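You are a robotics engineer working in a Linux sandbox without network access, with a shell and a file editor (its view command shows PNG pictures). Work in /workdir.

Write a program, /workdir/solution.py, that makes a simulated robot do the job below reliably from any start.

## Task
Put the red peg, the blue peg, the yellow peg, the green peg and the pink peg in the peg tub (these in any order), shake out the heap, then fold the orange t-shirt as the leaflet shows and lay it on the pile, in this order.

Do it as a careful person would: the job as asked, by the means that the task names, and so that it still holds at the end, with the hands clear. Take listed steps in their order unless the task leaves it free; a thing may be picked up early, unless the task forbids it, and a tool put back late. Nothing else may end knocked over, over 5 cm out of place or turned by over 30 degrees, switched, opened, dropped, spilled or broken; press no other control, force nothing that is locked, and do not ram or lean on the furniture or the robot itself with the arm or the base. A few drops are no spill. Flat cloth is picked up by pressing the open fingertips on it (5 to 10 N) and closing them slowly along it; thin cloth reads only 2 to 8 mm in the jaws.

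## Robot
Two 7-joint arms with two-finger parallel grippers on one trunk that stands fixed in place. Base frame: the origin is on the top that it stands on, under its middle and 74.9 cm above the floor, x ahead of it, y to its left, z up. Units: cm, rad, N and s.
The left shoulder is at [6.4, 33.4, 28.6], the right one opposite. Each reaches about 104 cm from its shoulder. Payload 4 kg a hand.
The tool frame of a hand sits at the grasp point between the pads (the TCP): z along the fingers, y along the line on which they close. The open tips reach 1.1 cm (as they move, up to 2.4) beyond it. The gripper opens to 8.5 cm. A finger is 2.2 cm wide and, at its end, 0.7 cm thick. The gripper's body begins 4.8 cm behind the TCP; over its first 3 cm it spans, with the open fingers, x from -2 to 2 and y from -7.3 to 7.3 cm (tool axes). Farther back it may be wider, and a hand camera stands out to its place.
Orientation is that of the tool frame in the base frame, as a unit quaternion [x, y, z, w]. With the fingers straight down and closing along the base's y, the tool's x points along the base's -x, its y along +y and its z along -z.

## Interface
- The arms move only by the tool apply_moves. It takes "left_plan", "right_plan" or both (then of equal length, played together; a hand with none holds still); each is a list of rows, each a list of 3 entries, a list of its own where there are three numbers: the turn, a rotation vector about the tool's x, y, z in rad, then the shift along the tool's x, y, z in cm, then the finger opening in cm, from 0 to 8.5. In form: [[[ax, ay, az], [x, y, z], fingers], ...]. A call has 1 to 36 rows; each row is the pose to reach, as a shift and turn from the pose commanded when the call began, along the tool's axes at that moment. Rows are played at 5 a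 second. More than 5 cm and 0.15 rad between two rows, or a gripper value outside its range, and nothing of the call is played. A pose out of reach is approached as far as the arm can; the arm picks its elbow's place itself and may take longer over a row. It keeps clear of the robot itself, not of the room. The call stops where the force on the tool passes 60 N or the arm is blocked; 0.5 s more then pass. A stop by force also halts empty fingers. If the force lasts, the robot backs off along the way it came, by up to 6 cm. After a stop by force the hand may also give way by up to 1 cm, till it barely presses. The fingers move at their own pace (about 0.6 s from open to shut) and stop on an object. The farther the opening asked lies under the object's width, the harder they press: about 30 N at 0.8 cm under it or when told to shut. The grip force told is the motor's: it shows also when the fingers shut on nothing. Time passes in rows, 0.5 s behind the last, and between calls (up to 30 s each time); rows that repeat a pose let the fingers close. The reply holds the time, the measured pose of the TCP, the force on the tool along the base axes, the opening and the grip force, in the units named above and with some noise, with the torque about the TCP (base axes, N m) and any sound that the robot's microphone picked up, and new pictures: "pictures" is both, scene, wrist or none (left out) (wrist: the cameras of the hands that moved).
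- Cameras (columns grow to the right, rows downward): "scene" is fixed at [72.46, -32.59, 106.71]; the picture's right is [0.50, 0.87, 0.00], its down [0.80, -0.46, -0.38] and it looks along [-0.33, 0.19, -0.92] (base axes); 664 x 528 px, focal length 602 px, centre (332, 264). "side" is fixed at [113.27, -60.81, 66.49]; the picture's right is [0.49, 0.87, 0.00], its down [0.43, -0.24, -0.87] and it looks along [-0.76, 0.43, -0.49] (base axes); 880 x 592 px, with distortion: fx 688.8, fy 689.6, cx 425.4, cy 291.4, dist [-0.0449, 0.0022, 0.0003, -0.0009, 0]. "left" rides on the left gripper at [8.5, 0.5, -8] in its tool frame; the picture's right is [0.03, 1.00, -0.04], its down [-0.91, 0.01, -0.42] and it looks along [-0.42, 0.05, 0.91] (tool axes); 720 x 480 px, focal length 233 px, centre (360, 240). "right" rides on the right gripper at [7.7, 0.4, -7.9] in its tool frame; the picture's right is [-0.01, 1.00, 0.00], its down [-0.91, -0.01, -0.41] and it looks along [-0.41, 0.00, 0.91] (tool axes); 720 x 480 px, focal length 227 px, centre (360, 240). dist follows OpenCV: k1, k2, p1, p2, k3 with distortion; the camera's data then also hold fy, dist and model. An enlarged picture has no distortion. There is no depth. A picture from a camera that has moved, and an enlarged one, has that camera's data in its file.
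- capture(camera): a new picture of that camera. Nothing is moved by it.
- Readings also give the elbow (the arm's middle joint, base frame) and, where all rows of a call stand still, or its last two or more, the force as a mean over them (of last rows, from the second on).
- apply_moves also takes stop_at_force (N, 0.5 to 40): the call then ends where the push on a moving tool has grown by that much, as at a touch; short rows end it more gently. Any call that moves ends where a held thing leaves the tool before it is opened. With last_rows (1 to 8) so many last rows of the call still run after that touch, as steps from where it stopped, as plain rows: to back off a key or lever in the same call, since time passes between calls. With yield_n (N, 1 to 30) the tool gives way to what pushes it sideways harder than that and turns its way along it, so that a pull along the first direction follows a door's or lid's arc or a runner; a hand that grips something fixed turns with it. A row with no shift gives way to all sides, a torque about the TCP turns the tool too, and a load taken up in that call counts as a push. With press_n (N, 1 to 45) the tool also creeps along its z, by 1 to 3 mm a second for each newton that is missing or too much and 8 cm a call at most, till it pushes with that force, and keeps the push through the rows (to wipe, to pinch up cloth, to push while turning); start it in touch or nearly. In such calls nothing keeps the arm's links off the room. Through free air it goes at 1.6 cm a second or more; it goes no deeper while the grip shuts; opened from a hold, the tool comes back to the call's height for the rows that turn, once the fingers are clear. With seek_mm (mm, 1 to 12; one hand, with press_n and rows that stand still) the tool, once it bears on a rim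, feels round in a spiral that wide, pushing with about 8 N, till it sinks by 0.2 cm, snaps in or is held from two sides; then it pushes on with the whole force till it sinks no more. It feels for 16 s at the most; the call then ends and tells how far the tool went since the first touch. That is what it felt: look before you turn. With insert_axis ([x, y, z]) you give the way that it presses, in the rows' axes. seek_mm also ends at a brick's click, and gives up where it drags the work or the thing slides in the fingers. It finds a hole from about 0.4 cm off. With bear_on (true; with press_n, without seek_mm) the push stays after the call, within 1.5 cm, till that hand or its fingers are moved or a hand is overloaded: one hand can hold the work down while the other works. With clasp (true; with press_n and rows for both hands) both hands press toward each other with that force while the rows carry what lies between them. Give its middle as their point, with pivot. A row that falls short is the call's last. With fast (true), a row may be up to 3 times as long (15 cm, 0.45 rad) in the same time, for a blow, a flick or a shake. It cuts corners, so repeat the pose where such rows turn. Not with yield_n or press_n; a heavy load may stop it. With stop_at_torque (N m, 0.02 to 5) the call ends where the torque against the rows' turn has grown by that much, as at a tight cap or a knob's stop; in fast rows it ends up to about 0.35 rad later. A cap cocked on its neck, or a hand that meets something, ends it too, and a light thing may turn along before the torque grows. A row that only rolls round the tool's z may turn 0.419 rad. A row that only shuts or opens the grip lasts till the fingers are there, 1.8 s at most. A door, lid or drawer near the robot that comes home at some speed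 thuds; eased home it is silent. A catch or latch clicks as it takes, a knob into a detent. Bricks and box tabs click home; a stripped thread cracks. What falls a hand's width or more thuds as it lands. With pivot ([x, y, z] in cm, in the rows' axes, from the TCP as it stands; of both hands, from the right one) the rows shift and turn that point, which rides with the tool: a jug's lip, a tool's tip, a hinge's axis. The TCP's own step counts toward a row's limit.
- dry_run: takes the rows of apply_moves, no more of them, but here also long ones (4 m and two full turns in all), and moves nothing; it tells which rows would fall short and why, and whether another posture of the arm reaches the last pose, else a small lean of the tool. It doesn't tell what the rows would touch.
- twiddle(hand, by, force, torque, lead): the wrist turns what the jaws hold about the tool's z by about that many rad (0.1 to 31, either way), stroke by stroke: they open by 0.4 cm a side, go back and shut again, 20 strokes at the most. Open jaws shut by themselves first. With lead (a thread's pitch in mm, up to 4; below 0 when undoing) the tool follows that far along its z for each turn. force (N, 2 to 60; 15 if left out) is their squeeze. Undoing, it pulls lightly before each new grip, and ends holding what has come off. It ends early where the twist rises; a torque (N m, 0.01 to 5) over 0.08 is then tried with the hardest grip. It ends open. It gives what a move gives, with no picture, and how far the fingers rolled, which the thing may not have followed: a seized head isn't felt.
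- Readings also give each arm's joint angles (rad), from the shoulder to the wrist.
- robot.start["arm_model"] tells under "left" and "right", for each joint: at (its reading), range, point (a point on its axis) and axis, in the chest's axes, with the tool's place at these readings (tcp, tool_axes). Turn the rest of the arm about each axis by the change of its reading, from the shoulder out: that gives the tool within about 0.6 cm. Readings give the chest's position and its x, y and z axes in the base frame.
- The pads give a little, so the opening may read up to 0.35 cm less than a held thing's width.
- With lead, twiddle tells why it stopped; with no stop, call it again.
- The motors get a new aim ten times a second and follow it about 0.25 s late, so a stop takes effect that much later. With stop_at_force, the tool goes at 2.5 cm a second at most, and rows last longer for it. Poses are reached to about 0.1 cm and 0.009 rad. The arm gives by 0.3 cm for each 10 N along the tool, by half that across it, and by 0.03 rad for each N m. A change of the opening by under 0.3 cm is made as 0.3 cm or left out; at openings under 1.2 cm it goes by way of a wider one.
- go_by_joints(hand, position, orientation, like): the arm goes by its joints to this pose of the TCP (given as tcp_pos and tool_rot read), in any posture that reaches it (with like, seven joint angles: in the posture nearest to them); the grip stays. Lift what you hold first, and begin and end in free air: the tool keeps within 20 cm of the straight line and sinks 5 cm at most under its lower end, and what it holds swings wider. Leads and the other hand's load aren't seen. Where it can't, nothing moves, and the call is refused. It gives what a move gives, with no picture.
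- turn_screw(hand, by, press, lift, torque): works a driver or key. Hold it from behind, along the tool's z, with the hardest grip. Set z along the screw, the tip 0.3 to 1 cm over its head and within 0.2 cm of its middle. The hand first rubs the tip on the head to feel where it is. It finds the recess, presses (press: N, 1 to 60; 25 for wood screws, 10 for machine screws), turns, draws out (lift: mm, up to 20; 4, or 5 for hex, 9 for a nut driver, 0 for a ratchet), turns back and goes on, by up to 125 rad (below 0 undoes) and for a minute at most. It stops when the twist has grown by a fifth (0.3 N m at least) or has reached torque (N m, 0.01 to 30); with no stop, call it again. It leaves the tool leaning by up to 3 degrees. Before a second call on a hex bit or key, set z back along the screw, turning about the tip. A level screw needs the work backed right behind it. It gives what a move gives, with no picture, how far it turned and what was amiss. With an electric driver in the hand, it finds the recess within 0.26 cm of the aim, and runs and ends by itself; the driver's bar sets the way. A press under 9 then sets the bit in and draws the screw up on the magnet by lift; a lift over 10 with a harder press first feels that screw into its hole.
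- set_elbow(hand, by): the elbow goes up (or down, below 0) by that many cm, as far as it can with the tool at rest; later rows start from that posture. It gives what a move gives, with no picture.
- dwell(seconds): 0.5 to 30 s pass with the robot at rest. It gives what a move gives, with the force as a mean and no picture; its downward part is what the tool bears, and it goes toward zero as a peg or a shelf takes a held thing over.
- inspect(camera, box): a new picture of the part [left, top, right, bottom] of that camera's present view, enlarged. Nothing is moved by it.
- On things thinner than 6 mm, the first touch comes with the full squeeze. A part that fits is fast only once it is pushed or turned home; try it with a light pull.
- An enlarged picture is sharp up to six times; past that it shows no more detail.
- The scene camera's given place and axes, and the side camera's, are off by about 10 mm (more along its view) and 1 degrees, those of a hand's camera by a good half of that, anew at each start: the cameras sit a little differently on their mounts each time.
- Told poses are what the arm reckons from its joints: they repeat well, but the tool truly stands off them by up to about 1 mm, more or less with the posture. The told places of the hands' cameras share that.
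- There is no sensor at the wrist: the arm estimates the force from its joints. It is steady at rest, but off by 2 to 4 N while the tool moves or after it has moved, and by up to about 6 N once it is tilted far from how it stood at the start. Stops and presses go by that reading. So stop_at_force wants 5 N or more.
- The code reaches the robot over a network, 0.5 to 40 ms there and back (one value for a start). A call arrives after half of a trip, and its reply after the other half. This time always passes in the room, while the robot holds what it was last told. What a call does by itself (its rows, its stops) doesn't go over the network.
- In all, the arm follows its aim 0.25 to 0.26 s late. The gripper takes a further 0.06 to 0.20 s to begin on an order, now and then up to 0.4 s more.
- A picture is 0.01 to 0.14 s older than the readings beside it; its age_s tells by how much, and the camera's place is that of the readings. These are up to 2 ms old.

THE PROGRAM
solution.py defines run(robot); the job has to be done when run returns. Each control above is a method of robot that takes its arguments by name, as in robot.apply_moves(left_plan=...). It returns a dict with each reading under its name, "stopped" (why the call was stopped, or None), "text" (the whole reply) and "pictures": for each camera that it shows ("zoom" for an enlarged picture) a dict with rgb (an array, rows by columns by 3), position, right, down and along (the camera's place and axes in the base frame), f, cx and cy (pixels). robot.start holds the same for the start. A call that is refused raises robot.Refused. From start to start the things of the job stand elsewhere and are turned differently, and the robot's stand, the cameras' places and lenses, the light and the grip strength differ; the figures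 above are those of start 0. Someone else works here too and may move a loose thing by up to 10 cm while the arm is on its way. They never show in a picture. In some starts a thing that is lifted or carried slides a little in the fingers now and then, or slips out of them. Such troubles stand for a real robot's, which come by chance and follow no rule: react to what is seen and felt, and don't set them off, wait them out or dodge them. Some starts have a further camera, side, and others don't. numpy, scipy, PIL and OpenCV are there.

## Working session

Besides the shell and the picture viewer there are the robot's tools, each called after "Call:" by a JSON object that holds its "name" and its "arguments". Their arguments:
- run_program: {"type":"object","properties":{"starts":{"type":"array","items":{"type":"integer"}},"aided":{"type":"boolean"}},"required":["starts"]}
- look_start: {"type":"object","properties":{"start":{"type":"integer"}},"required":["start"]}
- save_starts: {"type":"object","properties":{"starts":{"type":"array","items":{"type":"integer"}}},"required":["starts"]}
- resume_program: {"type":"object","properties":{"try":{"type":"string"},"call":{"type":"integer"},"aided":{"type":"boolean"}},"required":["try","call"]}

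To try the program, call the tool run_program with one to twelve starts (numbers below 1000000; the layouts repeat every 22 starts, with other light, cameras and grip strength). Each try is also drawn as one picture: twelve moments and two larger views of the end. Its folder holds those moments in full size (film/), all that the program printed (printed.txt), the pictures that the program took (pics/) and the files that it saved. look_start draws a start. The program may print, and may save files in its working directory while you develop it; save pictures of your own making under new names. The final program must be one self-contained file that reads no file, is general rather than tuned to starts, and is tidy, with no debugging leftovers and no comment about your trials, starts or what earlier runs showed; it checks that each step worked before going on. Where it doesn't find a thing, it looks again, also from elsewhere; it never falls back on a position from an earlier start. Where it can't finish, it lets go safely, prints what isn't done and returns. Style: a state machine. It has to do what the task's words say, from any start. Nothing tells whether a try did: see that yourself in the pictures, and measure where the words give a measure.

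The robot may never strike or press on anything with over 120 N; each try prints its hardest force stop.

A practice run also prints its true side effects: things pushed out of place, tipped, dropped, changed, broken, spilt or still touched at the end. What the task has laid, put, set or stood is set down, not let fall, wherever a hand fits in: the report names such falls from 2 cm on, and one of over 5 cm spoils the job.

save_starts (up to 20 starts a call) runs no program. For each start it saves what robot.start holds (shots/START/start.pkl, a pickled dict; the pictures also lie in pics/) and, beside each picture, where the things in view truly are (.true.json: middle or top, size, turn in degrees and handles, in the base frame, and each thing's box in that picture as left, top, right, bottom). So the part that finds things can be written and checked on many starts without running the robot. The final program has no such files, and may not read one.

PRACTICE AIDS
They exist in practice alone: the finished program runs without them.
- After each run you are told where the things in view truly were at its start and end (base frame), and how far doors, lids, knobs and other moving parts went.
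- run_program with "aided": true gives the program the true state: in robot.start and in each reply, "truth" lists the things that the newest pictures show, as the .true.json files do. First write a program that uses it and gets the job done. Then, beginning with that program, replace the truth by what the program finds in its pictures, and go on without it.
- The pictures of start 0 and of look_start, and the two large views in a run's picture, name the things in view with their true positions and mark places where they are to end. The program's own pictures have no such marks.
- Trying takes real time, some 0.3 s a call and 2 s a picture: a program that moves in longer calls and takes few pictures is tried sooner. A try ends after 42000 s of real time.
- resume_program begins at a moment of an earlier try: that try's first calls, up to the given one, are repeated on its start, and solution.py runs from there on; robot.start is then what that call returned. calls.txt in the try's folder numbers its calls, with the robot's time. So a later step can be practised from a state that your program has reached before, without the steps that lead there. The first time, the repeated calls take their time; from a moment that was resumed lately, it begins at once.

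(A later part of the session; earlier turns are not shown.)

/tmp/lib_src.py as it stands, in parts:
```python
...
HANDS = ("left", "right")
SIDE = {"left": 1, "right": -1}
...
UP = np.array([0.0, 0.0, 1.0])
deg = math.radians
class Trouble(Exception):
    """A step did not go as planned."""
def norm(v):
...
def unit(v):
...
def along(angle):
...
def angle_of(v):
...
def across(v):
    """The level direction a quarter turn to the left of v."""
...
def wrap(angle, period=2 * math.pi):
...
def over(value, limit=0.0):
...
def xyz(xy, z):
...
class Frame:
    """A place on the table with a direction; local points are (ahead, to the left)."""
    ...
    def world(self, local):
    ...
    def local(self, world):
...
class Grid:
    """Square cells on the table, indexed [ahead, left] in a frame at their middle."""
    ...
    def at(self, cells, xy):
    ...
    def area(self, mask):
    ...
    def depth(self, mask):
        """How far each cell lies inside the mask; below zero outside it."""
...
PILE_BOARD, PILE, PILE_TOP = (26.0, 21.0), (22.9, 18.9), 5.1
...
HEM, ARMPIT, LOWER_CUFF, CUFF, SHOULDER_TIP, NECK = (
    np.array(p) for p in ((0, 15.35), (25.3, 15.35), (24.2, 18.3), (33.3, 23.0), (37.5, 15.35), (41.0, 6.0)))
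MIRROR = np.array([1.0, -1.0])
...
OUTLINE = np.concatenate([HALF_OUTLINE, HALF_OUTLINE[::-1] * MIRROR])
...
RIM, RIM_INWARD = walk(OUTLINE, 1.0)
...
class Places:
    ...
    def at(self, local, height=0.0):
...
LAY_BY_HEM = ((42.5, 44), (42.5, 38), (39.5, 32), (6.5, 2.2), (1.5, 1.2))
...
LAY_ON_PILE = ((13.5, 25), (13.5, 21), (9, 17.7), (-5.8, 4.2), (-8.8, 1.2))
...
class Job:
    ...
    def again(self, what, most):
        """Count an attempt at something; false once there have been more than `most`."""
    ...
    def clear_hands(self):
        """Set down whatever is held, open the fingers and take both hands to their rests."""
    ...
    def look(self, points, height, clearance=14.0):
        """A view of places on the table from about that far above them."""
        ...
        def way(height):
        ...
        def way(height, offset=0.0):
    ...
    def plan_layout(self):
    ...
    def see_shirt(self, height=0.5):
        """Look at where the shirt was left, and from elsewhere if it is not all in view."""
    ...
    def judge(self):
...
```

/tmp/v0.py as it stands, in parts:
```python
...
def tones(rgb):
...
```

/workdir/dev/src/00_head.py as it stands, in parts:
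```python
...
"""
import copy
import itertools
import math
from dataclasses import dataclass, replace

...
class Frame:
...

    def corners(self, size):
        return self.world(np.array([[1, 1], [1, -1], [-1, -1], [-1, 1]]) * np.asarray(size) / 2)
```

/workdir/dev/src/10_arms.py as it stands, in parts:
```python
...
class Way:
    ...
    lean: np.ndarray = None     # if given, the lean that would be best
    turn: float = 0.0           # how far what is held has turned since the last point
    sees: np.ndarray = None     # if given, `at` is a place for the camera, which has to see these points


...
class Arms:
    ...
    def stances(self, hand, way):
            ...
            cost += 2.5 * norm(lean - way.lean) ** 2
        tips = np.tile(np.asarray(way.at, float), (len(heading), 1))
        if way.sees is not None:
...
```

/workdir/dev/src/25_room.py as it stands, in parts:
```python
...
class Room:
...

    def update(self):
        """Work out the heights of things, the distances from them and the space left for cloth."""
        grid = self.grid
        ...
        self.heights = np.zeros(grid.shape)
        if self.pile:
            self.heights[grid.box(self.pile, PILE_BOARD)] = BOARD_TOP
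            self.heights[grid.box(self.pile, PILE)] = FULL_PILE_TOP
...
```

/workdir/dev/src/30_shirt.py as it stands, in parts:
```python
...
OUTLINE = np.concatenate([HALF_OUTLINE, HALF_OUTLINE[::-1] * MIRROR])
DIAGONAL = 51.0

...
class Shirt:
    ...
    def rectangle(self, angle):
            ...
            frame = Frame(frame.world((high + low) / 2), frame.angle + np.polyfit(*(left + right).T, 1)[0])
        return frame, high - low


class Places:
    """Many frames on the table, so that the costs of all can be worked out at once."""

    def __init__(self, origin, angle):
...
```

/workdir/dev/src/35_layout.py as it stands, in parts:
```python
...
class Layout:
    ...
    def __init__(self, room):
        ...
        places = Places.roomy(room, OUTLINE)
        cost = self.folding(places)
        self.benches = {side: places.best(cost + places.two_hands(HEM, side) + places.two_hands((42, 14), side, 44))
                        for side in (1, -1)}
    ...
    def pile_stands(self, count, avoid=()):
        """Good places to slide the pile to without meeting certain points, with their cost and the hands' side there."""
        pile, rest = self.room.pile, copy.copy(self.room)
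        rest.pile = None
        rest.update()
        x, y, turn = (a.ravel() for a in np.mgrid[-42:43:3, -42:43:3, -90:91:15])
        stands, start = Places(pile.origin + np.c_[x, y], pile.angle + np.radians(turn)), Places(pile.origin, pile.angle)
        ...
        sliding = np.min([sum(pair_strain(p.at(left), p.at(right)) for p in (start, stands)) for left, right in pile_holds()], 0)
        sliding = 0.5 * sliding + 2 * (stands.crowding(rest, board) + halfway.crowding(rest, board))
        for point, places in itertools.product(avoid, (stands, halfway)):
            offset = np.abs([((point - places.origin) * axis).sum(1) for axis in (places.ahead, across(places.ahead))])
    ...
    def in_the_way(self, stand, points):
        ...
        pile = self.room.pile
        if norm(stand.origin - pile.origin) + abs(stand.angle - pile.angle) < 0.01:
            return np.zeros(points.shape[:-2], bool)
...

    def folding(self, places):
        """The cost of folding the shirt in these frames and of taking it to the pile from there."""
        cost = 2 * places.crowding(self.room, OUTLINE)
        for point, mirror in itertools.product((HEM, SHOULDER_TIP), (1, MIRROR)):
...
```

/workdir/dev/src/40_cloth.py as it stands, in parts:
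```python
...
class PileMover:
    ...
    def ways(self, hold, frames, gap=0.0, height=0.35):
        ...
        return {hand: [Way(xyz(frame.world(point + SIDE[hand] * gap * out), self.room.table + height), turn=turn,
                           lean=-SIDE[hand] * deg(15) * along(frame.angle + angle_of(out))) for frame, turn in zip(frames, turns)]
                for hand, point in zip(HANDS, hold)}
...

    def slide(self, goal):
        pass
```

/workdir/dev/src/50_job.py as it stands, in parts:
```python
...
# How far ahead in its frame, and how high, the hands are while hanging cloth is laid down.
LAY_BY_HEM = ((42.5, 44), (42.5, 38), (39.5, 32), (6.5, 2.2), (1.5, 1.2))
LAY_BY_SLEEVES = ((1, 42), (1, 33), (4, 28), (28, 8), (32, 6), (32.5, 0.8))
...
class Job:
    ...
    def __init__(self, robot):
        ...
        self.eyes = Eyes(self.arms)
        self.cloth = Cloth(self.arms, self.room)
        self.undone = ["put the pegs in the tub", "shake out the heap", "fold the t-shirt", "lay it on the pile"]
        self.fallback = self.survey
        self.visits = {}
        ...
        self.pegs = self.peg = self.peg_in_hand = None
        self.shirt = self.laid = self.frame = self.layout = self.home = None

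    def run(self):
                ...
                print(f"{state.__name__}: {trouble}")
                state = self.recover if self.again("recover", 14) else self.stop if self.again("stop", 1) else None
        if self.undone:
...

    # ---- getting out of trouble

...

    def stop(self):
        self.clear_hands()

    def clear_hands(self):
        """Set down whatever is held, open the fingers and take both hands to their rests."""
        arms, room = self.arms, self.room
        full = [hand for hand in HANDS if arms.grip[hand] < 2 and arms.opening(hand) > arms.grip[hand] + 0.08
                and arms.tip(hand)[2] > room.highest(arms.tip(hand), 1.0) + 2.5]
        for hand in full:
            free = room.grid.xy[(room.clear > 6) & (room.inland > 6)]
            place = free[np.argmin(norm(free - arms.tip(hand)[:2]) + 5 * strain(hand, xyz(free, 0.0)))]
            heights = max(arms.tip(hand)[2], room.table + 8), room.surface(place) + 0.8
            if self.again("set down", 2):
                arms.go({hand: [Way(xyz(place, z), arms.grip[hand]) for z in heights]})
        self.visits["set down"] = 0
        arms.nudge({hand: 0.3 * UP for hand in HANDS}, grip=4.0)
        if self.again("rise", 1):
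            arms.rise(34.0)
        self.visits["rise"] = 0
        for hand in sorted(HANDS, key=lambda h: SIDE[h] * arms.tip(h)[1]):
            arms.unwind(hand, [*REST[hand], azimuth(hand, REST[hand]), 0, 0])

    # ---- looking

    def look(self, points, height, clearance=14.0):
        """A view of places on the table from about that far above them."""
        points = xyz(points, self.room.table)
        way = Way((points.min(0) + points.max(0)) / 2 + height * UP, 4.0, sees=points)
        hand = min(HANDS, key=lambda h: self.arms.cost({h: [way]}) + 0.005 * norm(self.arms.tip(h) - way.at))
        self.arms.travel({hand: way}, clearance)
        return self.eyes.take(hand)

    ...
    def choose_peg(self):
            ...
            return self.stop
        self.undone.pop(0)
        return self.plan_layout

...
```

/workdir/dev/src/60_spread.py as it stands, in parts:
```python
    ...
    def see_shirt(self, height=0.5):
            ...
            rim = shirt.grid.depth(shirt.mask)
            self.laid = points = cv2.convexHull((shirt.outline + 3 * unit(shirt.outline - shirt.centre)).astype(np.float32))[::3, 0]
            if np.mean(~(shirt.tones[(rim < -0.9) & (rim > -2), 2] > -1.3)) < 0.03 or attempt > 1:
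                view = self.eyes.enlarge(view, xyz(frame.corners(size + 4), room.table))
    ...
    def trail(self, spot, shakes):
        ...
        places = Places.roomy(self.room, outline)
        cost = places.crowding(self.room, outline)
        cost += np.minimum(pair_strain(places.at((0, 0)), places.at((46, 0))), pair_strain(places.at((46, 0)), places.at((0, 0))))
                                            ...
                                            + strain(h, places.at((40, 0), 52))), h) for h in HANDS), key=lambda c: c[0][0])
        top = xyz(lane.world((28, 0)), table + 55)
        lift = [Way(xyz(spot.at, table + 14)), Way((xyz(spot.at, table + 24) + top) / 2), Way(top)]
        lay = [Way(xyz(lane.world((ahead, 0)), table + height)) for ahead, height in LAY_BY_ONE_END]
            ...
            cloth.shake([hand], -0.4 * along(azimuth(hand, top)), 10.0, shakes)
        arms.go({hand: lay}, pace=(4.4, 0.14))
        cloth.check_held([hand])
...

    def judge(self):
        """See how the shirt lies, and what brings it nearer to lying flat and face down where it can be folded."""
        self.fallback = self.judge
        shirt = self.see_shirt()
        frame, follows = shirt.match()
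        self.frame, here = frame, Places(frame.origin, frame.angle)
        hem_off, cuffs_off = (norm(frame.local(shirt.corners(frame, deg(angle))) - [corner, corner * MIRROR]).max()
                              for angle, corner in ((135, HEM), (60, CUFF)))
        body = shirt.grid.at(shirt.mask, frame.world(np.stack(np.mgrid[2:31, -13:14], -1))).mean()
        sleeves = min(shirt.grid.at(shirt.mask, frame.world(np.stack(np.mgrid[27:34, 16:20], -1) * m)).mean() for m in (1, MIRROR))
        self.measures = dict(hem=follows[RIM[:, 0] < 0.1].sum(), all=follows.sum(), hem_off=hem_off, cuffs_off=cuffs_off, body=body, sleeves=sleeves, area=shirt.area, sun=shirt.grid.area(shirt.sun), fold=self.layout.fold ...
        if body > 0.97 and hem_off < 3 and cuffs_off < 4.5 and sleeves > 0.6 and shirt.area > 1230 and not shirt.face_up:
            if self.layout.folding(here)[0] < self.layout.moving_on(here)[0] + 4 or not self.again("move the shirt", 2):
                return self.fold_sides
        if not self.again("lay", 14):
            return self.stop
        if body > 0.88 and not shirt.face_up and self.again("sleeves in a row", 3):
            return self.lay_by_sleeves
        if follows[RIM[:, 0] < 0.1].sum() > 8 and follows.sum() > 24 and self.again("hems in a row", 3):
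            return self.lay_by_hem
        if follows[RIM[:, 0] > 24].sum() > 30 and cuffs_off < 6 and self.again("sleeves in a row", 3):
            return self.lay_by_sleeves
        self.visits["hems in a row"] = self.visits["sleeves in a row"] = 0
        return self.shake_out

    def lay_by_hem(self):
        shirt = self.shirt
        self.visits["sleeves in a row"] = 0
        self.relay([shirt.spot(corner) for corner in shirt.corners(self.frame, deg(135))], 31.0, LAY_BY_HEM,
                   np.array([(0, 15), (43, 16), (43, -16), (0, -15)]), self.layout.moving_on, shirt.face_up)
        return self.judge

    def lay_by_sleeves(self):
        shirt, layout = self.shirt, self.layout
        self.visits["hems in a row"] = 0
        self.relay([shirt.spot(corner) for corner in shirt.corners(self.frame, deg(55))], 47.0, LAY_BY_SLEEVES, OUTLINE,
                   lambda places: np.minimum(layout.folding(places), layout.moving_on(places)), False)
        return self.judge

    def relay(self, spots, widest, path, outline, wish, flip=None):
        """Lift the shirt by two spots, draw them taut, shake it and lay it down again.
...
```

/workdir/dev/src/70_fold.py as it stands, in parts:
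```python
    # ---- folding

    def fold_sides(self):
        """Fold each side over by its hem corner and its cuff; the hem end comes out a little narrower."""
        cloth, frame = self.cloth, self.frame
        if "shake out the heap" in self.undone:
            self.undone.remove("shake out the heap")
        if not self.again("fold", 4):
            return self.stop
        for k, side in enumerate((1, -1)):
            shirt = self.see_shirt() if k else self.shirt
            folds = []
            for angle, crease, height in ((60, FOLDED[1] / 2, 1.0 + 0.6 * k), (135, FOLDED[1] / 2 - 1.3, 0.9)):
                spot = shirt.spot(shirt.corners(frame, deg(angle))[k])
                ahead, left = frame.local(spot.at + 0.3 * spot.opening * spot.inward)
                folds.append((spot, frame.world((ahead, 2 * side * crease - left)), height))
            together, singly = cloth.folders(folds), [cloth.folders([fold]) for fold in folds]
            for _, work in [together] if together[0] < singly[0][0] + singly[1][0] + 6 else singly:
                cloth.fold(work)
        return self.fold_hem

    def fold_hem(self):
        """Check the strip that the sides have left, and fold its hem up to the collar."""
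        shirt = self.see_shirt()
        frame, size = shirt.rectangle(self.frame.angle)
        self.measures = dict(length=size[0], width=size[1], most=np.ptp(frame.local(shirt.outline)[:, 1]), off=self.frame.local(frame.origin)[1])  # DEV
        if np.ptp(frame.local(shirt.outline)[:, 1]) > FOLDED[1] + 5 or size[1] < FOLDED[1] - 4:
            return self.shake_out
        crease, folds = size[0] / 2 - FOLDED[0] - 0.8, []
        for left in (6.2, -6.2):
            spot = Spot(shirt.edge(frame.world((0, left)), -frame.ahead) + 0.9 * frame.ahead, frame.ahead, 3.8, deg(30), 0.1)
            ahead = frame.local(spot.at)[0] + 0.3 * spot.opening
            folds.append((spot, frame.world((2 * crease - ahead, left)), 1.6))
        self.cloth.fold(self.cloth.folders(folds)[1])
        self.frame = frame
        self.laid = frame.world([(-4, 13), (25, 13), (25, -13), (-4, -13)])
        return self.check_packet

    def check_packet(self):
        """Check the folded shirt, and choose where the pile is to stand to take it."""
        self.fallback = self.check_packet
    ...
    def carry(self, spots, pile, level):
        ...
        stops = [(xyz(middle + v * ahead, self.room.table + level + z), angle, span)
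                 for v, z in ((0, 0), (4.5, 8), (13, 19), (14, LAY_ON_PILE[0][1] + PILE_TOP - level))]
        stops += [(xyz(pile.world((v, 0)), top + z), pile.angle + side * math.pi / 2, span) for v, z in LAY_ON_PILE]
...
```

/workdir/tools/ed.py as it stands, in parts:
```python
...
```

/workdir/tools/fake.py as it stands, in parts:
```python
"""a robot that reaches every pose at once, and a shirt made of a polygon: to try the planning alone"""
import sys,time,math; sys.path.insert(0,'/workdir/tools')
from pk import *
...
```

```bash
cd /workdir && python3 - <<'EOF'
import sys; sys.path.insert(0,'/workdir/tools')
from ed import F
with F('00') as f:
    f.rep("import copy\n","").rep("from dataclasses","from contextlib import contextmanager\nfrom dataclasses")
with F('10') as f:
    f.rep("    turn: float = 0.0           #","    wall: np.ndarray = None     # if given, the pile stands close by in this direction\n    turn: float = 0.0           #")
    f.rep('''        tips = np.tile(np.asarray(way.at''','''        if way.wall is not None:
            axes, balls = tool_axes(heading, lean), hand_balls(way.grip)
            offsets = balls[:, :3] @ axes.transpose(0, 2, 1) - tip_offset(axes, way.grip)[:, None]
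            cost += 4 * over(balls[:, 3] + np.minimum(offsets[..., :2] @ way.wall - 1.8, FULL_PILE_TOP - offsets[..., 2])).sum(1)
        tips = np.tile(np.asarray(way.at''')
with F('25') as f:
    f.rep('''    def update(self):
''','''    @contextmanager
    def without_pile(self):
        """Leave the pile out of the maps while moves of the pile itself are planned."""
        self.update(with_pile=False)
        try:
            yield
        finally:
            self.update()

    def update(self, with_pile=True):
''').rep("        if self.pile:\n            self.heights[","        if self.pile and with_pile:\n            self.heights[")
with F('35') as f:
    f.rep('''        pile, rest = self.room.pile, copy.copy(self.room)
        rest.pile = None
        rest.update()
''','''        room, pile = self.room, self.room.pile
''').rep('''        sliding = 0.5 * sliding + 2 * (stands.crowding(rest, board) + halfway.crowding(rest, board))
''','''        with room.without_pile():
            sliding = 0.5 * sliding + 2 * (stands.crowding(room, board) + halfway.crowding(room, board))
''')
with F('40') as f:
    f.rep("lean=-SIDE[hand] * deg(15) * along(frame.angle + angle_of(out)))","wall=-SIDE[hand] * along(frame.angle + angle_of(out)))")
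    f.between("    def slide(self, goal):",None,'''    def slide(self, goal):
        arms, room = self.arms, self.room
        _, hold, frames = self.plan(goal)
        above, beside, close = (self.ways(hold, frames[:1], *place) for place in ((3.0, 11.0), (2.0,), (0.6,)))
        onward = self.ways(hold, frames[1:], 0.6)
        with room.without_pile():
            arms.travel({hand: above[hand][0] for hand in HANDS}, 16.0, {hand: beside[hand] + onward[hand] for hand in HANDS})
            arms.go({hand: beside[hand] + close[hand] for hand in HANDS}, onward, pace=GENTLE)
            poses = arms.plan(onward)[0]
            try:
                arms.play({hand: [arms.pose(hand)] * 6 + list(poses[hand]) for hand in HANDS}, (2.0, 0.08), clasp=True, press_n=10)
            finally:
                left, right = (arms.tip(hand)[:2] for hand in HANDS)
                angle = goal.angle + wrap(angle_of(left - right) - angle_of(hold[0] - hold[1]) - goal.angle)
                room.pile = Frame(Frame((left + right) / 2, angle).world(-hold.mean(0)), angle)
            beside, above = (self.ways(hold, [room.pile], *place) for place in ((2.0,), (3.0, 12.0)))
            arms.go({hand: beside[hand] + above[hand] for hand in HANDS})

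''')
with F('50') as f:
    f.between("LAY_BY_HEM =","LAY_ON_PILE",'''LAY_BY_HEM = ((42.5, 46), (42.5, 38), (39.5, 32), (6.5, 2.2), (1.5, 1.0))
LAY_BY_SHOULDERS = ((0, 44), (0, 36), (3, 30), (32, 2.2), (37, 1.0))
''')
    f.rep("self.shirt = self.laid = self.frame = self.layout = self.home = None","self.shirt = self.laid = self.frame = self.layout = self.home = self.after_pile = None\n        self.stands_tried = []")
    f.rep("        self.cloth = Cloth(self.arms, self.room)\n","        self.cloth = Cloth(self.arms, self.room)\n        self.mover = PileMover(self.arms, self.room)\n")
    f.between("    def clear_hands","    # ---- looking",'''    def clear_hands(self):
        """Set down whatever is held, open the fingers and take both hands to their rests."""
        arms, room = self.arms, self.room
        full = [hand for hand in HANDS if arms.grip[hand] < 2 and arms.opening(hand) > arms.grip[hand] + 0.08
                and arms.tip(hand)[2] > room.highest(arms.tip(hand), 1.0) + 2.5]
        if full and self.again("set down", 2):
            tips = np.array([arms.tip(hand) for hand in full])
            shifts = room.grid.xy[::2, ::2].reshape(-1, 2) - tips[:, :2].mean(0)
            cost = norm(shifts) + sum(5 * strain(hand, tip + xyz(shifts, 0.0))
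                                      + 9 * over(10.0, room.grid.at(np.minimum(room.clear, room.inland), tip[:2] + shifts))
                                      for hand, tip in zip(full, tips))
            places = tips[:, :2] + shifts[np.argmin(cost)]
            arms.go({hand: [Way(xyz(place, z), arms.grip[hand]) for z in (max(tips[:, 2].max(), room.table + 8), room.table + 7)]
                     for hand, place in zip(full, places)})
            arms.nudge({hand: (room.surface(place) + 0.6 - arms.tip(hand)[2]) * UP for hand, place in zip(full, places)},
                       pace=(0.5, 0.1), stop_at_force=7)
        self.visits["set down"] = 0
        arms.nudge({hand: 0.3 * UP for hand in HANDS}, grip=2.8)
        if self.again("go to rest", 3):
            if any(norm(arms.tip(hand) - REST[hand]) > 2 for hand in HANDS) and self.visits["go to rest"] != 2:
                arms.part()
            arms.travel({}, 16.0)
        else:
            for hand in sorted(HANDS, key=lambda h: SIDE[h] * arms.tip(h)[1]):
                arms.unwind(hand, [*REST[hand], azimuth(hand, REST[hand]), 0, 0])
        self.visits["go to rest"] = 0

''')
    f.rep('''    def stop(self):
        self.clear_hands()
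''','''    def give_up(self):
        self.fallback = self.after_pile = self.stop
        self.clear_hands()
        return self.return_pile

    def stop(self):
        self.fallback = self.stop
        self.clear_hands()
''')
    f.rep('''state = self.recover if self.again("recover", 14) else self.stop if self.again("stop", 1) else None''',
          '''remedies = ((self.recover, 16), (self.give_up, 1), (self.stop, 3))
                state = next((remedy for remedy, most in remedies if self.again(remedy.__name__, most)), None)''')
with F('60') as f:
    f.rep('''            if np.mean(~(shirt.tones[(rim < -0.9) & (rim > -2), 2] > -1.3)) < 0.03 or attempt > 1:''',
          '''            around = shirt.tones[(rim < -0.9) & (rim > -2), 2]
            if 4 * np.isnan(around).mean() + np.mean(around < -1.3) < 0.03 or attempt > 1:''')
    f.rep("[::3, 0]\n","[::2, 0]\n")
    f.rep("table + 55)","table + 57)").rep("arms.go({hand: lay}, pace=(4.4, 0.14))","arms.go({hand: lay})")
    f.rep("lift = [Way(xyz(spot.at, table + 14)), Way((xyz(spot.at, table + 24) + top) / 2), Way(top)]",
          "lift = [Way(xyz(spot.at, table + 16)), Way((xyz(self.shirt.centre, table + 30) + top) / 2), Way(top)]")
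    f.between("    def judge(self)",None,'''    def judge(self):
        """See how the shirt lies, and what brings it nearer to lying flat and face down where it can be folded."""
        self.fallback = self.judge
        shirt = self.see_shirt()
        frame, follows = shirt.match()
        self.frame, here = frame, Places(frame.origin, frame.angle)
        hem, top = follows[RIM[:, 0] < 0.1].sum(), follows[RIM[:, 0] > 24].sum()
        hem_off = norm(frame.local(shirt.corners(frame, deg(135))) - [HEM, HEM * MIRROR]).max()
        collar_off = norm(shirt.collar(frame) - [NECK, NECK * MIRROR]).max()
        body, yoke = shirt.covers(frame, (2, 31), (-13, 14)), shirt.covers(frame, (31, 38), (-13, 14))
        slack = 0.2 * self.visits.get("lay", 0)
        hem_lies, top_lies = hem_off < 2.4 + slack and hem > 15, collar_off < 2.4 + slack and yoke > 0.96
        self.measures = dict(hem=hem, top=top, hem_off=hem_off, collar_off=collar_off, body=body, yoke=yoke, area=shirt.area, sun=shirt.grid.area(shirt.sun), fold=self.layout.folding(here)[0], move=self.layout.moving_on(here)[0])  # DEV
        if hem_lies and top_lies and body > 0.97 and shirt.area > 1250 and not shirt.face_up:
            if self.layout.folding(here, BODY)[0] < self.layout.moving_on(here)[0] + 8 or not self.again("move the shirt", 2):
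                return self.fold_sides
        if not self.again("lay", 12):
            return self.stop
        for possible, state in ((hem_lies, self.lay_by_hem), (top > 25 and yoke > 0.85, self.lay_by_shoulders),
                                (hem > 8 and follows.sum() > 24, self.lay_by_hem)):
            if possible and self.again(state.__name__, 2):
                self.visits["lay_by_hem" if state == self.lay_by_shoulders else "lay_by_shoulders"] = 0
                return state
        self.visits["lay_by_hem"] = self.visits["lay_by_shoulders"] = 0
        return self.shake_out

    def corner_spot(self, corner, edge, body, over):
        """A pinch at a corner, from which an edge runs one way and the body another; `over` if it is to be turned over."""
        lean = deg(35) * body if over else None
        if STYLE == "across":
            spot = Spot(corner + 1.4 * edge + 1.0 * body, edge, 3.8, lean=lean)
        else:
            spot = Spot(corner + 1.6 * edge + 1.1 * body, body, 3.6, lean=0 * body if over and STYLE == "cant" else None)
        return self.cloth.level_spot(spot, corner + 9 * (edge + body))

    def lay_by_hem(self):
        shirt, frame = self.shirt, self.frame
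        spots = [self.corner_spot(corner, -side * frame.left, frame.ahead, shirt.face_up)
                 if norm(frame.local(corner) - HEM * (1, side)) < 3 else shirt.spot(corner)
                 for side, corner in zip((1, -1), shirt.corners(frame, deg(135)))]
        self.relay(spots, 31.0, LAY_BY_HEM, OUTLINE, self.layout.spreading, shirt.face_up)
        return self.judge

    def lay_by_shoulders(self):
        shirt, frame = self.shirt, self.frame
        spots = [self.corner_spot(shirt.nearest(frame.world(SHOULDER_TIP * (1, side))), -side * frame.left, -frame.ahead, shirt.face_up)
                 for side in (1, -1)]
        self.relay(spots, 31.0, LAY_BY_SHOULDERS, OUTLINE, self.layout.spreading, shirt.face_up)
        return self.judge

    def relay(self, spots, widest, path, outline, wish, flip=None):
        """Lift the shirt by two spots, draw them taut, shake it and lay it down again.

        It is laid where its outline has room and `wish` costs least, turned over or not if `flip` tells.
        """
        arms, cloth, table, centre = self.arms, self.cloth, self.room.table, self.shirt.centre
        places = Places.roomy(self.room, outline)
        cost = places.crowding(self.room, outline) + wish(places)
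        (first, highest), (last, _) = path[0], path[-1]
        half, choices = widest / 2 - 2, []
        for pair in (spots, spots[::-1]):
            grasp = dict(zip(HANDS, pair))
            picking = arms.cost({hand: [cloth.over_spot(spot, 0.0)] for hand, spot in grasp.items()})
            picking += pair_strain(xyz(pair[0].at, 0.0), xyz(pair[1].at, 0.0))
            lying = np.sign((first - last) * across(centre - pair[1].at) @ (pair[0].at - pair[1].at))
            for side in (1, -1) if flip is None else (-lying if flip else lying,):
                laying = sum(places.two_hands((ahead, half), side, height) for ahead, height in (path[0], path[-1]))
                for least, frame in places.few(cost + laying, 4):
                    ends = {hand: [Way(xyz(frame.world((ahead, SIDE[hand] * side * half)), table + height))
                                   for ahead, height in (path[0], path[-1])] for hand in HANDS}
                    choices.append((least + picking + arms.cost(ends), frame, side, grasp))
        _, frame, side, grasp = min(choices, key=lambda choice: choice[0])
        left, right = grasp["left"].bite, grasp["right"].bite
        middle, angle, span = (left + right) / 2, float(angle_of(left - right)), float(norm(left - right))
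        final = frame.angle + side * math.pi / 2
        top = xyz(frame.world((0.6 * first + 0.4 * last, 0)), table + highest + 5)
        lift = cloth.abreast((xyz(middle, table), angle, span), (xyz(0.6 * middle + 0.4 * centre, table + 15), angle, span),
                             (xyz((centre + top[:2]) / 2, table + highest - 6), angle, span), (top, final, span))
        cloth.pinch(grasp, lift)
        self.laid = frame.world(outline)
        arms.go(lift, pace=(7.0, 0.2))
        cloth.check_held(HANDS)
        span = cloth.stretch(widest)
        cloth.shake(HANDS, -0.7 * np.sign(frame.ahead[0] + 1e-6) * frame.ahead, 4.5, 2)
        floor, forward = self.room.surface(frame.world([(last, span / 2), (last, -span / 2)])).max(), np.sign(last - first) * frame.ahead
        lay = cloth.abreast(cloth.line(), *[(xyz(frame.world((ahead, 0)), max(table + height, floor + 0.8)), final, span)
                                            for ahead, height in path])
        for ways in lay.values() if flip and STYLE != "sweep" else ():
            ways[-1].lean = ways[-2].lean = -deg(50) * forward
        arms.go(lay)
        cloth.check_held(HANDS)
        cloth.let_go(HANDS, away=(5.0 if STYLE == "sweep" else 2.5) * bool(flip) * forward)
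''')
with F('35') as f:
    f.rep("def folding(self, places):","def folding(self, places, outline=OUTLINE):").rep("cost = 2 * places.crowding(self.room, OUTLINE)","cost = places.crowding(self.room, outline)")
    f.rep("        cost = self.folding(places)\n","        cost = self.folding(places) + places.crowding(room, OUTLINE)\n")
    f.t=f.t.rstrip()+'''

    def spreading(self, places):
        return np.minimum(self.folding(places), self.moving_on(places))

'''
with F('30') as f:
    f.rep("DIAGONAL = 51.0","BODY = np.array([HEM, SHOULDER_TIP, SHOULDER_TIP * MIRROR, HEM * MIRROR])\nDIAGONAL = 51.0")
    f.rep('''        return frame, high - low
''','''        return frame, high - low

    def sticks_out(self, frame, size):
        """How far the cloth stands out beyond a rectangle."""
        return (np.abs(frame.local(self.outline)) - size / 2).max()
''')
open('/workdir/dev/src/70_fold.py','w').write('''
    # ---- folding

    def fold_sides(self):
        """Fold each side over by its hem corner and by its sleeve's seam, so that the sleeve lies back on it."""
        cloth, shirt, frame = self.cloth, self.shirt, self.frame
        self.done("shake out the heap")
        self.visits["lay"] = 0
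        if not self.again("fold", 4):
            return self.stop
        foot = np.mean([shirt.edge(frame.world((5, 0)), side * frame.left) for side in (1, -1)], 0)
        axis = unit(frame.world(shirt.collar(frame).mean(0)) - foot)
        self.frame = frame = Frame(foot - 5 * axis, float(angle_of(axis)))
        for k, side in enumerate((1, -1)):
            shirt, inward = self.see_shirt() if k else shirt, -side * frame.left
            sleeve = min(17.0, side * frame.local(shirt.edge(frame.world((33, 0)), -inward))[1] - 1.3)
            seam = Spot(frame.world((33, side * sleeve)), inward, 3.0)
            if STYLE == "across":
                seam = Spot(frame.world((34, side * sleeve)), -frame.ahead, 3.0)
            spots = (cloth.level_spot(seam, seam.at + inward), self.corner_spot(shirt.corners(frame, deg(135))[k], frame.ahead, inward, True))
            folds = []
            for spot, crease in zip(spots, (FOLDED[1] / 2 + 0.9, FOLDED[1] / 2 + 0.2)):
                ahead, left = frame.local(spot.bite)
                folds.append((spot, frame.world((ahead, 2 * side * crease - left)), 1.0))
            together, singly = cloth.folders(folds), [cloth.folders([fold]) for fold in folds]
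            for _, work in [together] if together[0] < singly[0][0] + singly[1][0] + 10 else singly:
                cloth.fold(work, (3.5 if STYLE == "sweep" else 1.0) * inward)
        return self.fold_hem

    def fold_hem(self):
        """Check the strip that the sides have left, and fold its hem up to the collar."""
        shirt = self.see_shirt()
        frame, size = shirt.rectangle(self.frame.angle)
        self.measures = dict(length=size[0], width=size[1], out=shirt.sticks_out(frame, size), off=self.frame.local(frame.origin)[1], **{f"w{v}": norm(shirt.edge(frame.world((v - 21, 0)), frame.left) - shirt.edge(frame.world((v - 21, 0)), -frame.left)) for v in (3, 20, 35)})  # DEV
        if not self.good_enough(abs(size[1] - FOLDED[1]) - 2.2, shirt.sticks_out(frame, size) - 2.5):
            return self.shake_out
        crease, folds = size[0] / 2 - FOLDED[0] - 0.8, []
        for side in (1, -1):
            if STYLE == "across":
                corner = shirt.corners(frame, deg(135))[(1 - side) // 2]
                spot = Spot(corner - 1.0 * side * frame.left + 1.1 * frame.ahead, -side * frame.left, 3.6, deg(45), 0.1, deg(35) * frame.ahead)
            else:
                spot = Spot(shirt.edge(frame.world((0, 6.4 * side)), -frame.ahead) + 0.9 * frame.ahead, frame.ahead, 3.8, deg(30), 0.1,
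                            0 * frame.ahead if STYLE == "cant" else None)
            spot = self.cloth.level_spot(spot, spot.at + frame.ahead)
            ahead, left = frame.local(spot.bite)
            folds.append((spot, frame.world((2 * crease - ahead, left)), 1.8))
        self.cloth.fold(self.cloth.folders(folds)[1], (4.5 if STYLE == "sweep" else 2.5) * frame.ahead)
        self.frame = frame
        self.laid = frame.world([(-4, 13), (25, 13), (25, -13), (-4, -13)])
        return self.check_packet

    def good_enough(self, *excesses):
        """Whether no measure is over its limit; the last attempt at folding is judged less strictly."""
        return max(excesses) < (0.0 if self.visits["fold"] < 3 else 1.5)

    def check_packet(self):
        """Check the folded shirt, wherever it lies."""
        self.fallback = self.check_packet
        shirt = self.see_shirt(0.8)
        if self.on_pile().mean() > 0.1:
            return self.check_pile
        self.frame, size = shirt.rectangle(self.frame.angle)
        self.measures = dict(length=size[0], width=size[1], out=shirt.sticks_out(self.frame, size), fill=shirt.area / size.prod())  # DEV
        neat = self.good_enough(*np.abs(size - FOLDED) - 2.2, shirt.sticks_out(self.frame, size) - 1.6)
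        if neat and not shirt.face_up:
            return self.fetch_pile if self.again("fetch the pile", 7) else self.give_up
        self.after_pile = self.shake_out
        return self.return_pile

    # ---- the pile

    def on_pile(self):
        """Which of the shirt's points lie over the pile."""
        return (np.abs(self.room.pile.local(self.shirt.points)) < np.divide(PILE, 2)).all(1)

    def see_pile(self):
        room = self.room
        for height in (36.0, 44.0, 52.0):
            view = self.look(room.pile.corners((36, 32)), height, 16.0)
            pile = find_pile(view, room)
            if not pile:
                shirt = Shirt(view, room, Grid(room.pile, (56, 56), 0.25), PILE_TOP + 1.2)
                pile = shirt.found and abs(shirt.area - 400) < 100 and shirt.rectangle(room.pile.angle)[0]
            if pile:
                room.pile = Frame(pile.origin, room.pile.angle + wrap(pile.angle - room.pile.angle, math.pi))
                room.update()
                return room.pile
        raise Trouble("the pile is not to be seen")

    def closed_end(self, side):
        """The spots at which the hands take the folded shirt."""
        frame, spots = self.frame, {}
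        for hand in HANDS:
            left = SIDE[hand] * side
            end = self.shirt.edge(frame.world((0, left * CARRY)), -frame.ahead)
            spots[hand] = Spot(end + frame.ahead, frame.ahead, 5.5, deg(30), 0.15, 0 * frame.ahead if STYLE == "cant" else None)
            if STYLE == "across":
                edge = self.shirt.edge(end + 2.5 * frame.ahead - 3 * left * frame.left, left * frame.left) - 1.1 * frame.ahead
                spots[hand] = Spot(edge - 1.0 * left * frame.left, -left * frame.left, 4.4, deg(45), 0.15, deg(35) * frame.ahead)
        return spots

    def carry(self, spots, pile):
        """The ways of the hands that lift the folded shirt by its closed end and lay it on a pile, turned over."""
        left, right = (spots[hand].bite for hand in HANDS)
        middle, angle, span, ahead = (left + right) / 2, float(angle_of(left - right)), norm(left - right), self.frame.ahead
        side, table = -np.sign(across(ahead) @ (left - right)), self.room.table
        stops = [(xyz(middle + v * ahead, table + z), angle, span) for v, z in ((0, 0), (4.5, 8), (13, 19), (14, 30))]
        stops += [(xyz(pile.world((v, 0)), table + PILE_TOP + z), pile.angle + side * math.pi / 2, span) for v, z in LAY_ON_PILE]
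        ways = self.cloth.abreast(*stops)
        for path in ways.values():
            if STYLE == "sweep":
                path[-1] = replace(path[-1], jaws=pile.angle, slack=deg(45), cant=deg(16))
            else:
                path[-1].lean = path[-2].lean = deg(48) * pile.ahead
        return ways

    def carrying_cost(self, side, pile):
        spots = self.closed_end(-side)
        return self.arms.cost({hand: [self.cloth.over_spot(spots[hand], 0.0), *path[:-4], path[-1]]
                               for hand, path in self.carry(spots, pile).items()})

    def fetch_pile(self):
        """Slide the pile to where both hands can lay the shirt on it, if they can't where it stands."""
        pile = self.see_pile()
        self.home = self.home or pile
        stands = sorted(self.layout.pile_stands(5, walk(self.shirt.outline, 5.0)[0]), key=lambda stand: stand[0])
        with self.room.without_pile():
            stands = sorted(((cost + self.carrying_cost(side, stand) + 8 * sum(stand.near(tried) for tried in self.stands_tried), stand)
                             for cost, stand, side in stands), key=lambda stand: stand[0])
        _, stand = min(stands[:3], key=lambda s: s[0] + (0 if s[1].near(pile) else self.mover.plan(s[1])[0]))
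        self.stands_tried.append(stand)
        if not stand.near(pile):
            self.mover.slide(stand)
            self.see_pile()
        return self.lay_on_pile

    def lay_on_pile(self):
        """Lift the folded shirt by its closed end and lay it down the other way, so that it is turned over."""
        cloth, pile = self.cloth, self.room.pile
        self.frame = self.see_shirt(0.8).rectangle(self.frame.angle)[0]
        spots = self.closed_end(-min((1, -1), key=lambda side: self.carrying_cost(side, pile)))
        ways = self.carry(spots, pile)
        cloth.pinch(spots, ways, 15.0)
        self.laid = pile.corners((32, 28))
        self.arms.go(ways, pace=(3.0, 0.12))
        cloth.check_held(HANDS)
        cloth.let_go(HANDS, 4.5 if STYLE == "sweep" else 3.2, -(5.0 if STYLE == "sweep" else 3.0) * pile.ahead)
        self.stands_tried.clear()
        return self.check_pile

    def check_pile(self):
        """Check that the shirt lies neatly on the pile, with its edges on the pile's and its print on top."""
        pile, shirt = self.room.pile, self.see_shirt(PILE_TOP + 1.2)
        frame, size = shirt.rectangle(pile.angle)
        off_edges = np.abs(pile.local(frame.corners(size)) - pile.local(pile.corners(PILE))).max()
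        self.measures = dict(length=size[0], width=size[1], dv=pile.local(frame.origin)[0], du=pile.local(frame.origin)[1], turn=math.degrees(frame.angle - pile.angle), edges=off_edges, out=shirt.sticks_out(frame, size), fill=shirt.area / size.prod())  # DEV
        neat = shirt.face_up and max(*np.abs(size - PILE), off_edges) < 2.4 and shirt.sticks_out(frame, size) < 1.5
        if neat:
            self.done("fold the t-shirt", "lay it neatly on the pile")
        elif self.visits["fold"] < 3 and self.again("take back", 4):
            return self.take_back
        self.after_pile = self.stop
        return self.return_pile

    def take_back(self):
        """Lift the shirt off the pile and put it down where it was folded, to begin anew."""
        arms, cloth, room = self.arms, self.cloth, self.room
        points = self.shirt.points[self.shirt.grid.depth(self.shirt.mask)[self.shirt.mask] > 3]
        spot = Spot(points[np.argmin(norm(points - room.pile.origin))], room.pile.ahead, 5.0, thickness=0.5)
        spot = cloth.level_spot(spot, self.shirt.centre)
        ways = [Way(xyz(xy, room.table + z)) for xy, z in ((spot.at, 42), (self.frame.origin, 42), (self.frame.origin, 6))]
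        hand = min(HANDS, key=lambda h: arms.cost({h: [cloth.over_spot(spot, 0.0), *ways]}))
        cloth.pinch({hand: spot}, {hand: ways}, 18.0)
        self.laid = self.frame.corners((36, 36))
        arms.go({hand: ways})
        cloth.check_held([hand])
        cloth.let_go([hand], 5.5)
        return self.check_packet

    def return_pile(self):
        """Slide the pile back to where it stood, and see that it stands there."""
        self.fallback = self.return_pile
        if self.home and self.visits.get("return the pile"):
            self.see_pile()
        if self.home and not self.room.pile.near(self.home, 3.0, deg(15)) and self.again("return the pile", 4):
            self.mover.slide(self.home)
            return self.return_pile
        if self.visits.pop("return the pile", 0) > 4:
            self.undone.append("put the pile back in its place")
        self.fallback = self.after_pile
        return self.after_pile

''')
with F('00') as f:
    f.rep('''    def corners(self, size):''','''    def near(self, other, distance=1.5, turn=deg(5)):
        return norm(self.origin - other.origin) < distance and abs(wrap(self.angle - other.angle)) < turn

    def corners(self, size):''')
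with F('35') as f:
    f.rep("if norm(stand.origin - pile.origin) + abs(stand.angle - pile.angle) < 0.01:","if stand.near(pile):")
with F('50') as f:
    f.rep('"lay it on the pile"]','"lay it neatly on the pile"]').rep("        self.undone.pop(0)\n",'        self.done("put the pegs in the tub")\n')
    f.rep("    # ---- getting out of trouble",'''    def done(self, *steps):
        self.undone = [step for step in self.undone if step not in steps]

    # ---- getting out of trouble''')
EOF
cat > tools/dry.py <<'EOF'
"""plan the cloth work on all known layouts with the fake robot"""
from fake import *
import traceback
ims=[]; want=list(map(int,sys.argv[2:])); S.STYLE=sys.argv[1]
for s,f in rooms().items():
  if want and s not in want: continue
  im=None
  for side,col in ((1,(255,140,0)),(-1,(0,200,255))):
    j,rb=job(f); t=time.time(); j.plan_layout(); cost,fr=j.layout.benches[side]
    if im is None: im,px=plot(j.room)
    out=f"{s} side {side:2d} bench {cost:.1f} {fr.origin.round()} {math.degrees(fr.angle):.0f}"
    cv2.polylines(im,[px(fr.world(S.OUTLINE))],True,col,1)
    def see(h=0): return j.shirt
    j.see_shirt=see; j.see_pile=lambda: (j.arms.travel({},16),j.room.pile)[1]
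    R_=lambda a,b,w: fr.world([(a,w),(b,w),(b,-w),(a,-w)])
    j.frame=fr
    for st,P in (('lay_by_hem',fr.world(S.OUTLINE)),('lay_by_shoulders',fr.world(S.OUTLINE)),('fold_sides',fr.world(S.OUTLINE)),('fold_hem',R_(0,42,9)),('check_packet',R_(20,42,9)),('fetch_pile',None),('lay_on_pile',None),('return_pile',None)):
        if P is not None: j.shirt=poly_shirt(P)
        j.worst=[0]
        try: getattr(j,st)(); j.arms.travel({},14)
        except S.Trouble as e: out+=' !'+str(e)[:12]
        if st!='check_packet': out+=f" {st.split('_')[-1][:4]} {max(j.worst):.0f}"
        if st=='fetch_pile':
            p=j.room.pile; out+=f" {p.origin.round()} {math.degrees(p.angle):.0f}"
            cv2.polylines(im,[px(p.corners(S.PILE_BOARD)),px(p.world([(0,0),(13,0)]))],True,col,1)
    print(out,f"sim {rb.t:.0f} cpu {time.time()-t:.0f}",flush=True)
  im=im[60:380,80:390].copy(); label(im,str(s)); ims.append(im)
sheet(ims,'/workdir/view/a.png',5)
EOF
cd tools && python3 dry.py sweep 3 13 17
```

```text
3 side  1 bench 12.4 [ 54. -30.] 90 hem 3 shou 1 side 1 hem 1 !the arms can pile 51 [ 94. -12.] 111 !the arms can pile 69 pile 0 sim 84 cpu 12
3 side -1 bench 6.8 [ 78. -10.] 190 hem 2 shou 1 side 3 hem 2 pile 7 [ 79. -12.] 51 pile 2 pile 7 sim 135 cpu 11
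13 side  1 bench 7.0 [46.  8.] 290 hem 1 shou 3 side 1 hem 4 pile 1 [75. -4.] 128 pile 7 pile 1 sim 133 cpu 13
13 side -1 bench 5.3 [ 76. -12.] 180 hem 1 shou 1 side 3 hem 1 pile 8 [ 75. -16.] 38 pile 2 pile 8 sim 130 cpu 12
17 side  1 bench 16.9 [36. 32.] 260 hem 6 shou 1 side 2 hem 3 pile 0 [38. 45.] 192 pile 2 pile 0 sim 114 cpu 12
17 side -1 bench 16.3 [38. 30.] 250 hem 3 shou 1 side 7 hem 2 pile 0 [38. 45.] 192 pile 2 pile 0 sim 116 cpu 13
/workdir/view/a.png (320, 930, 3)
```

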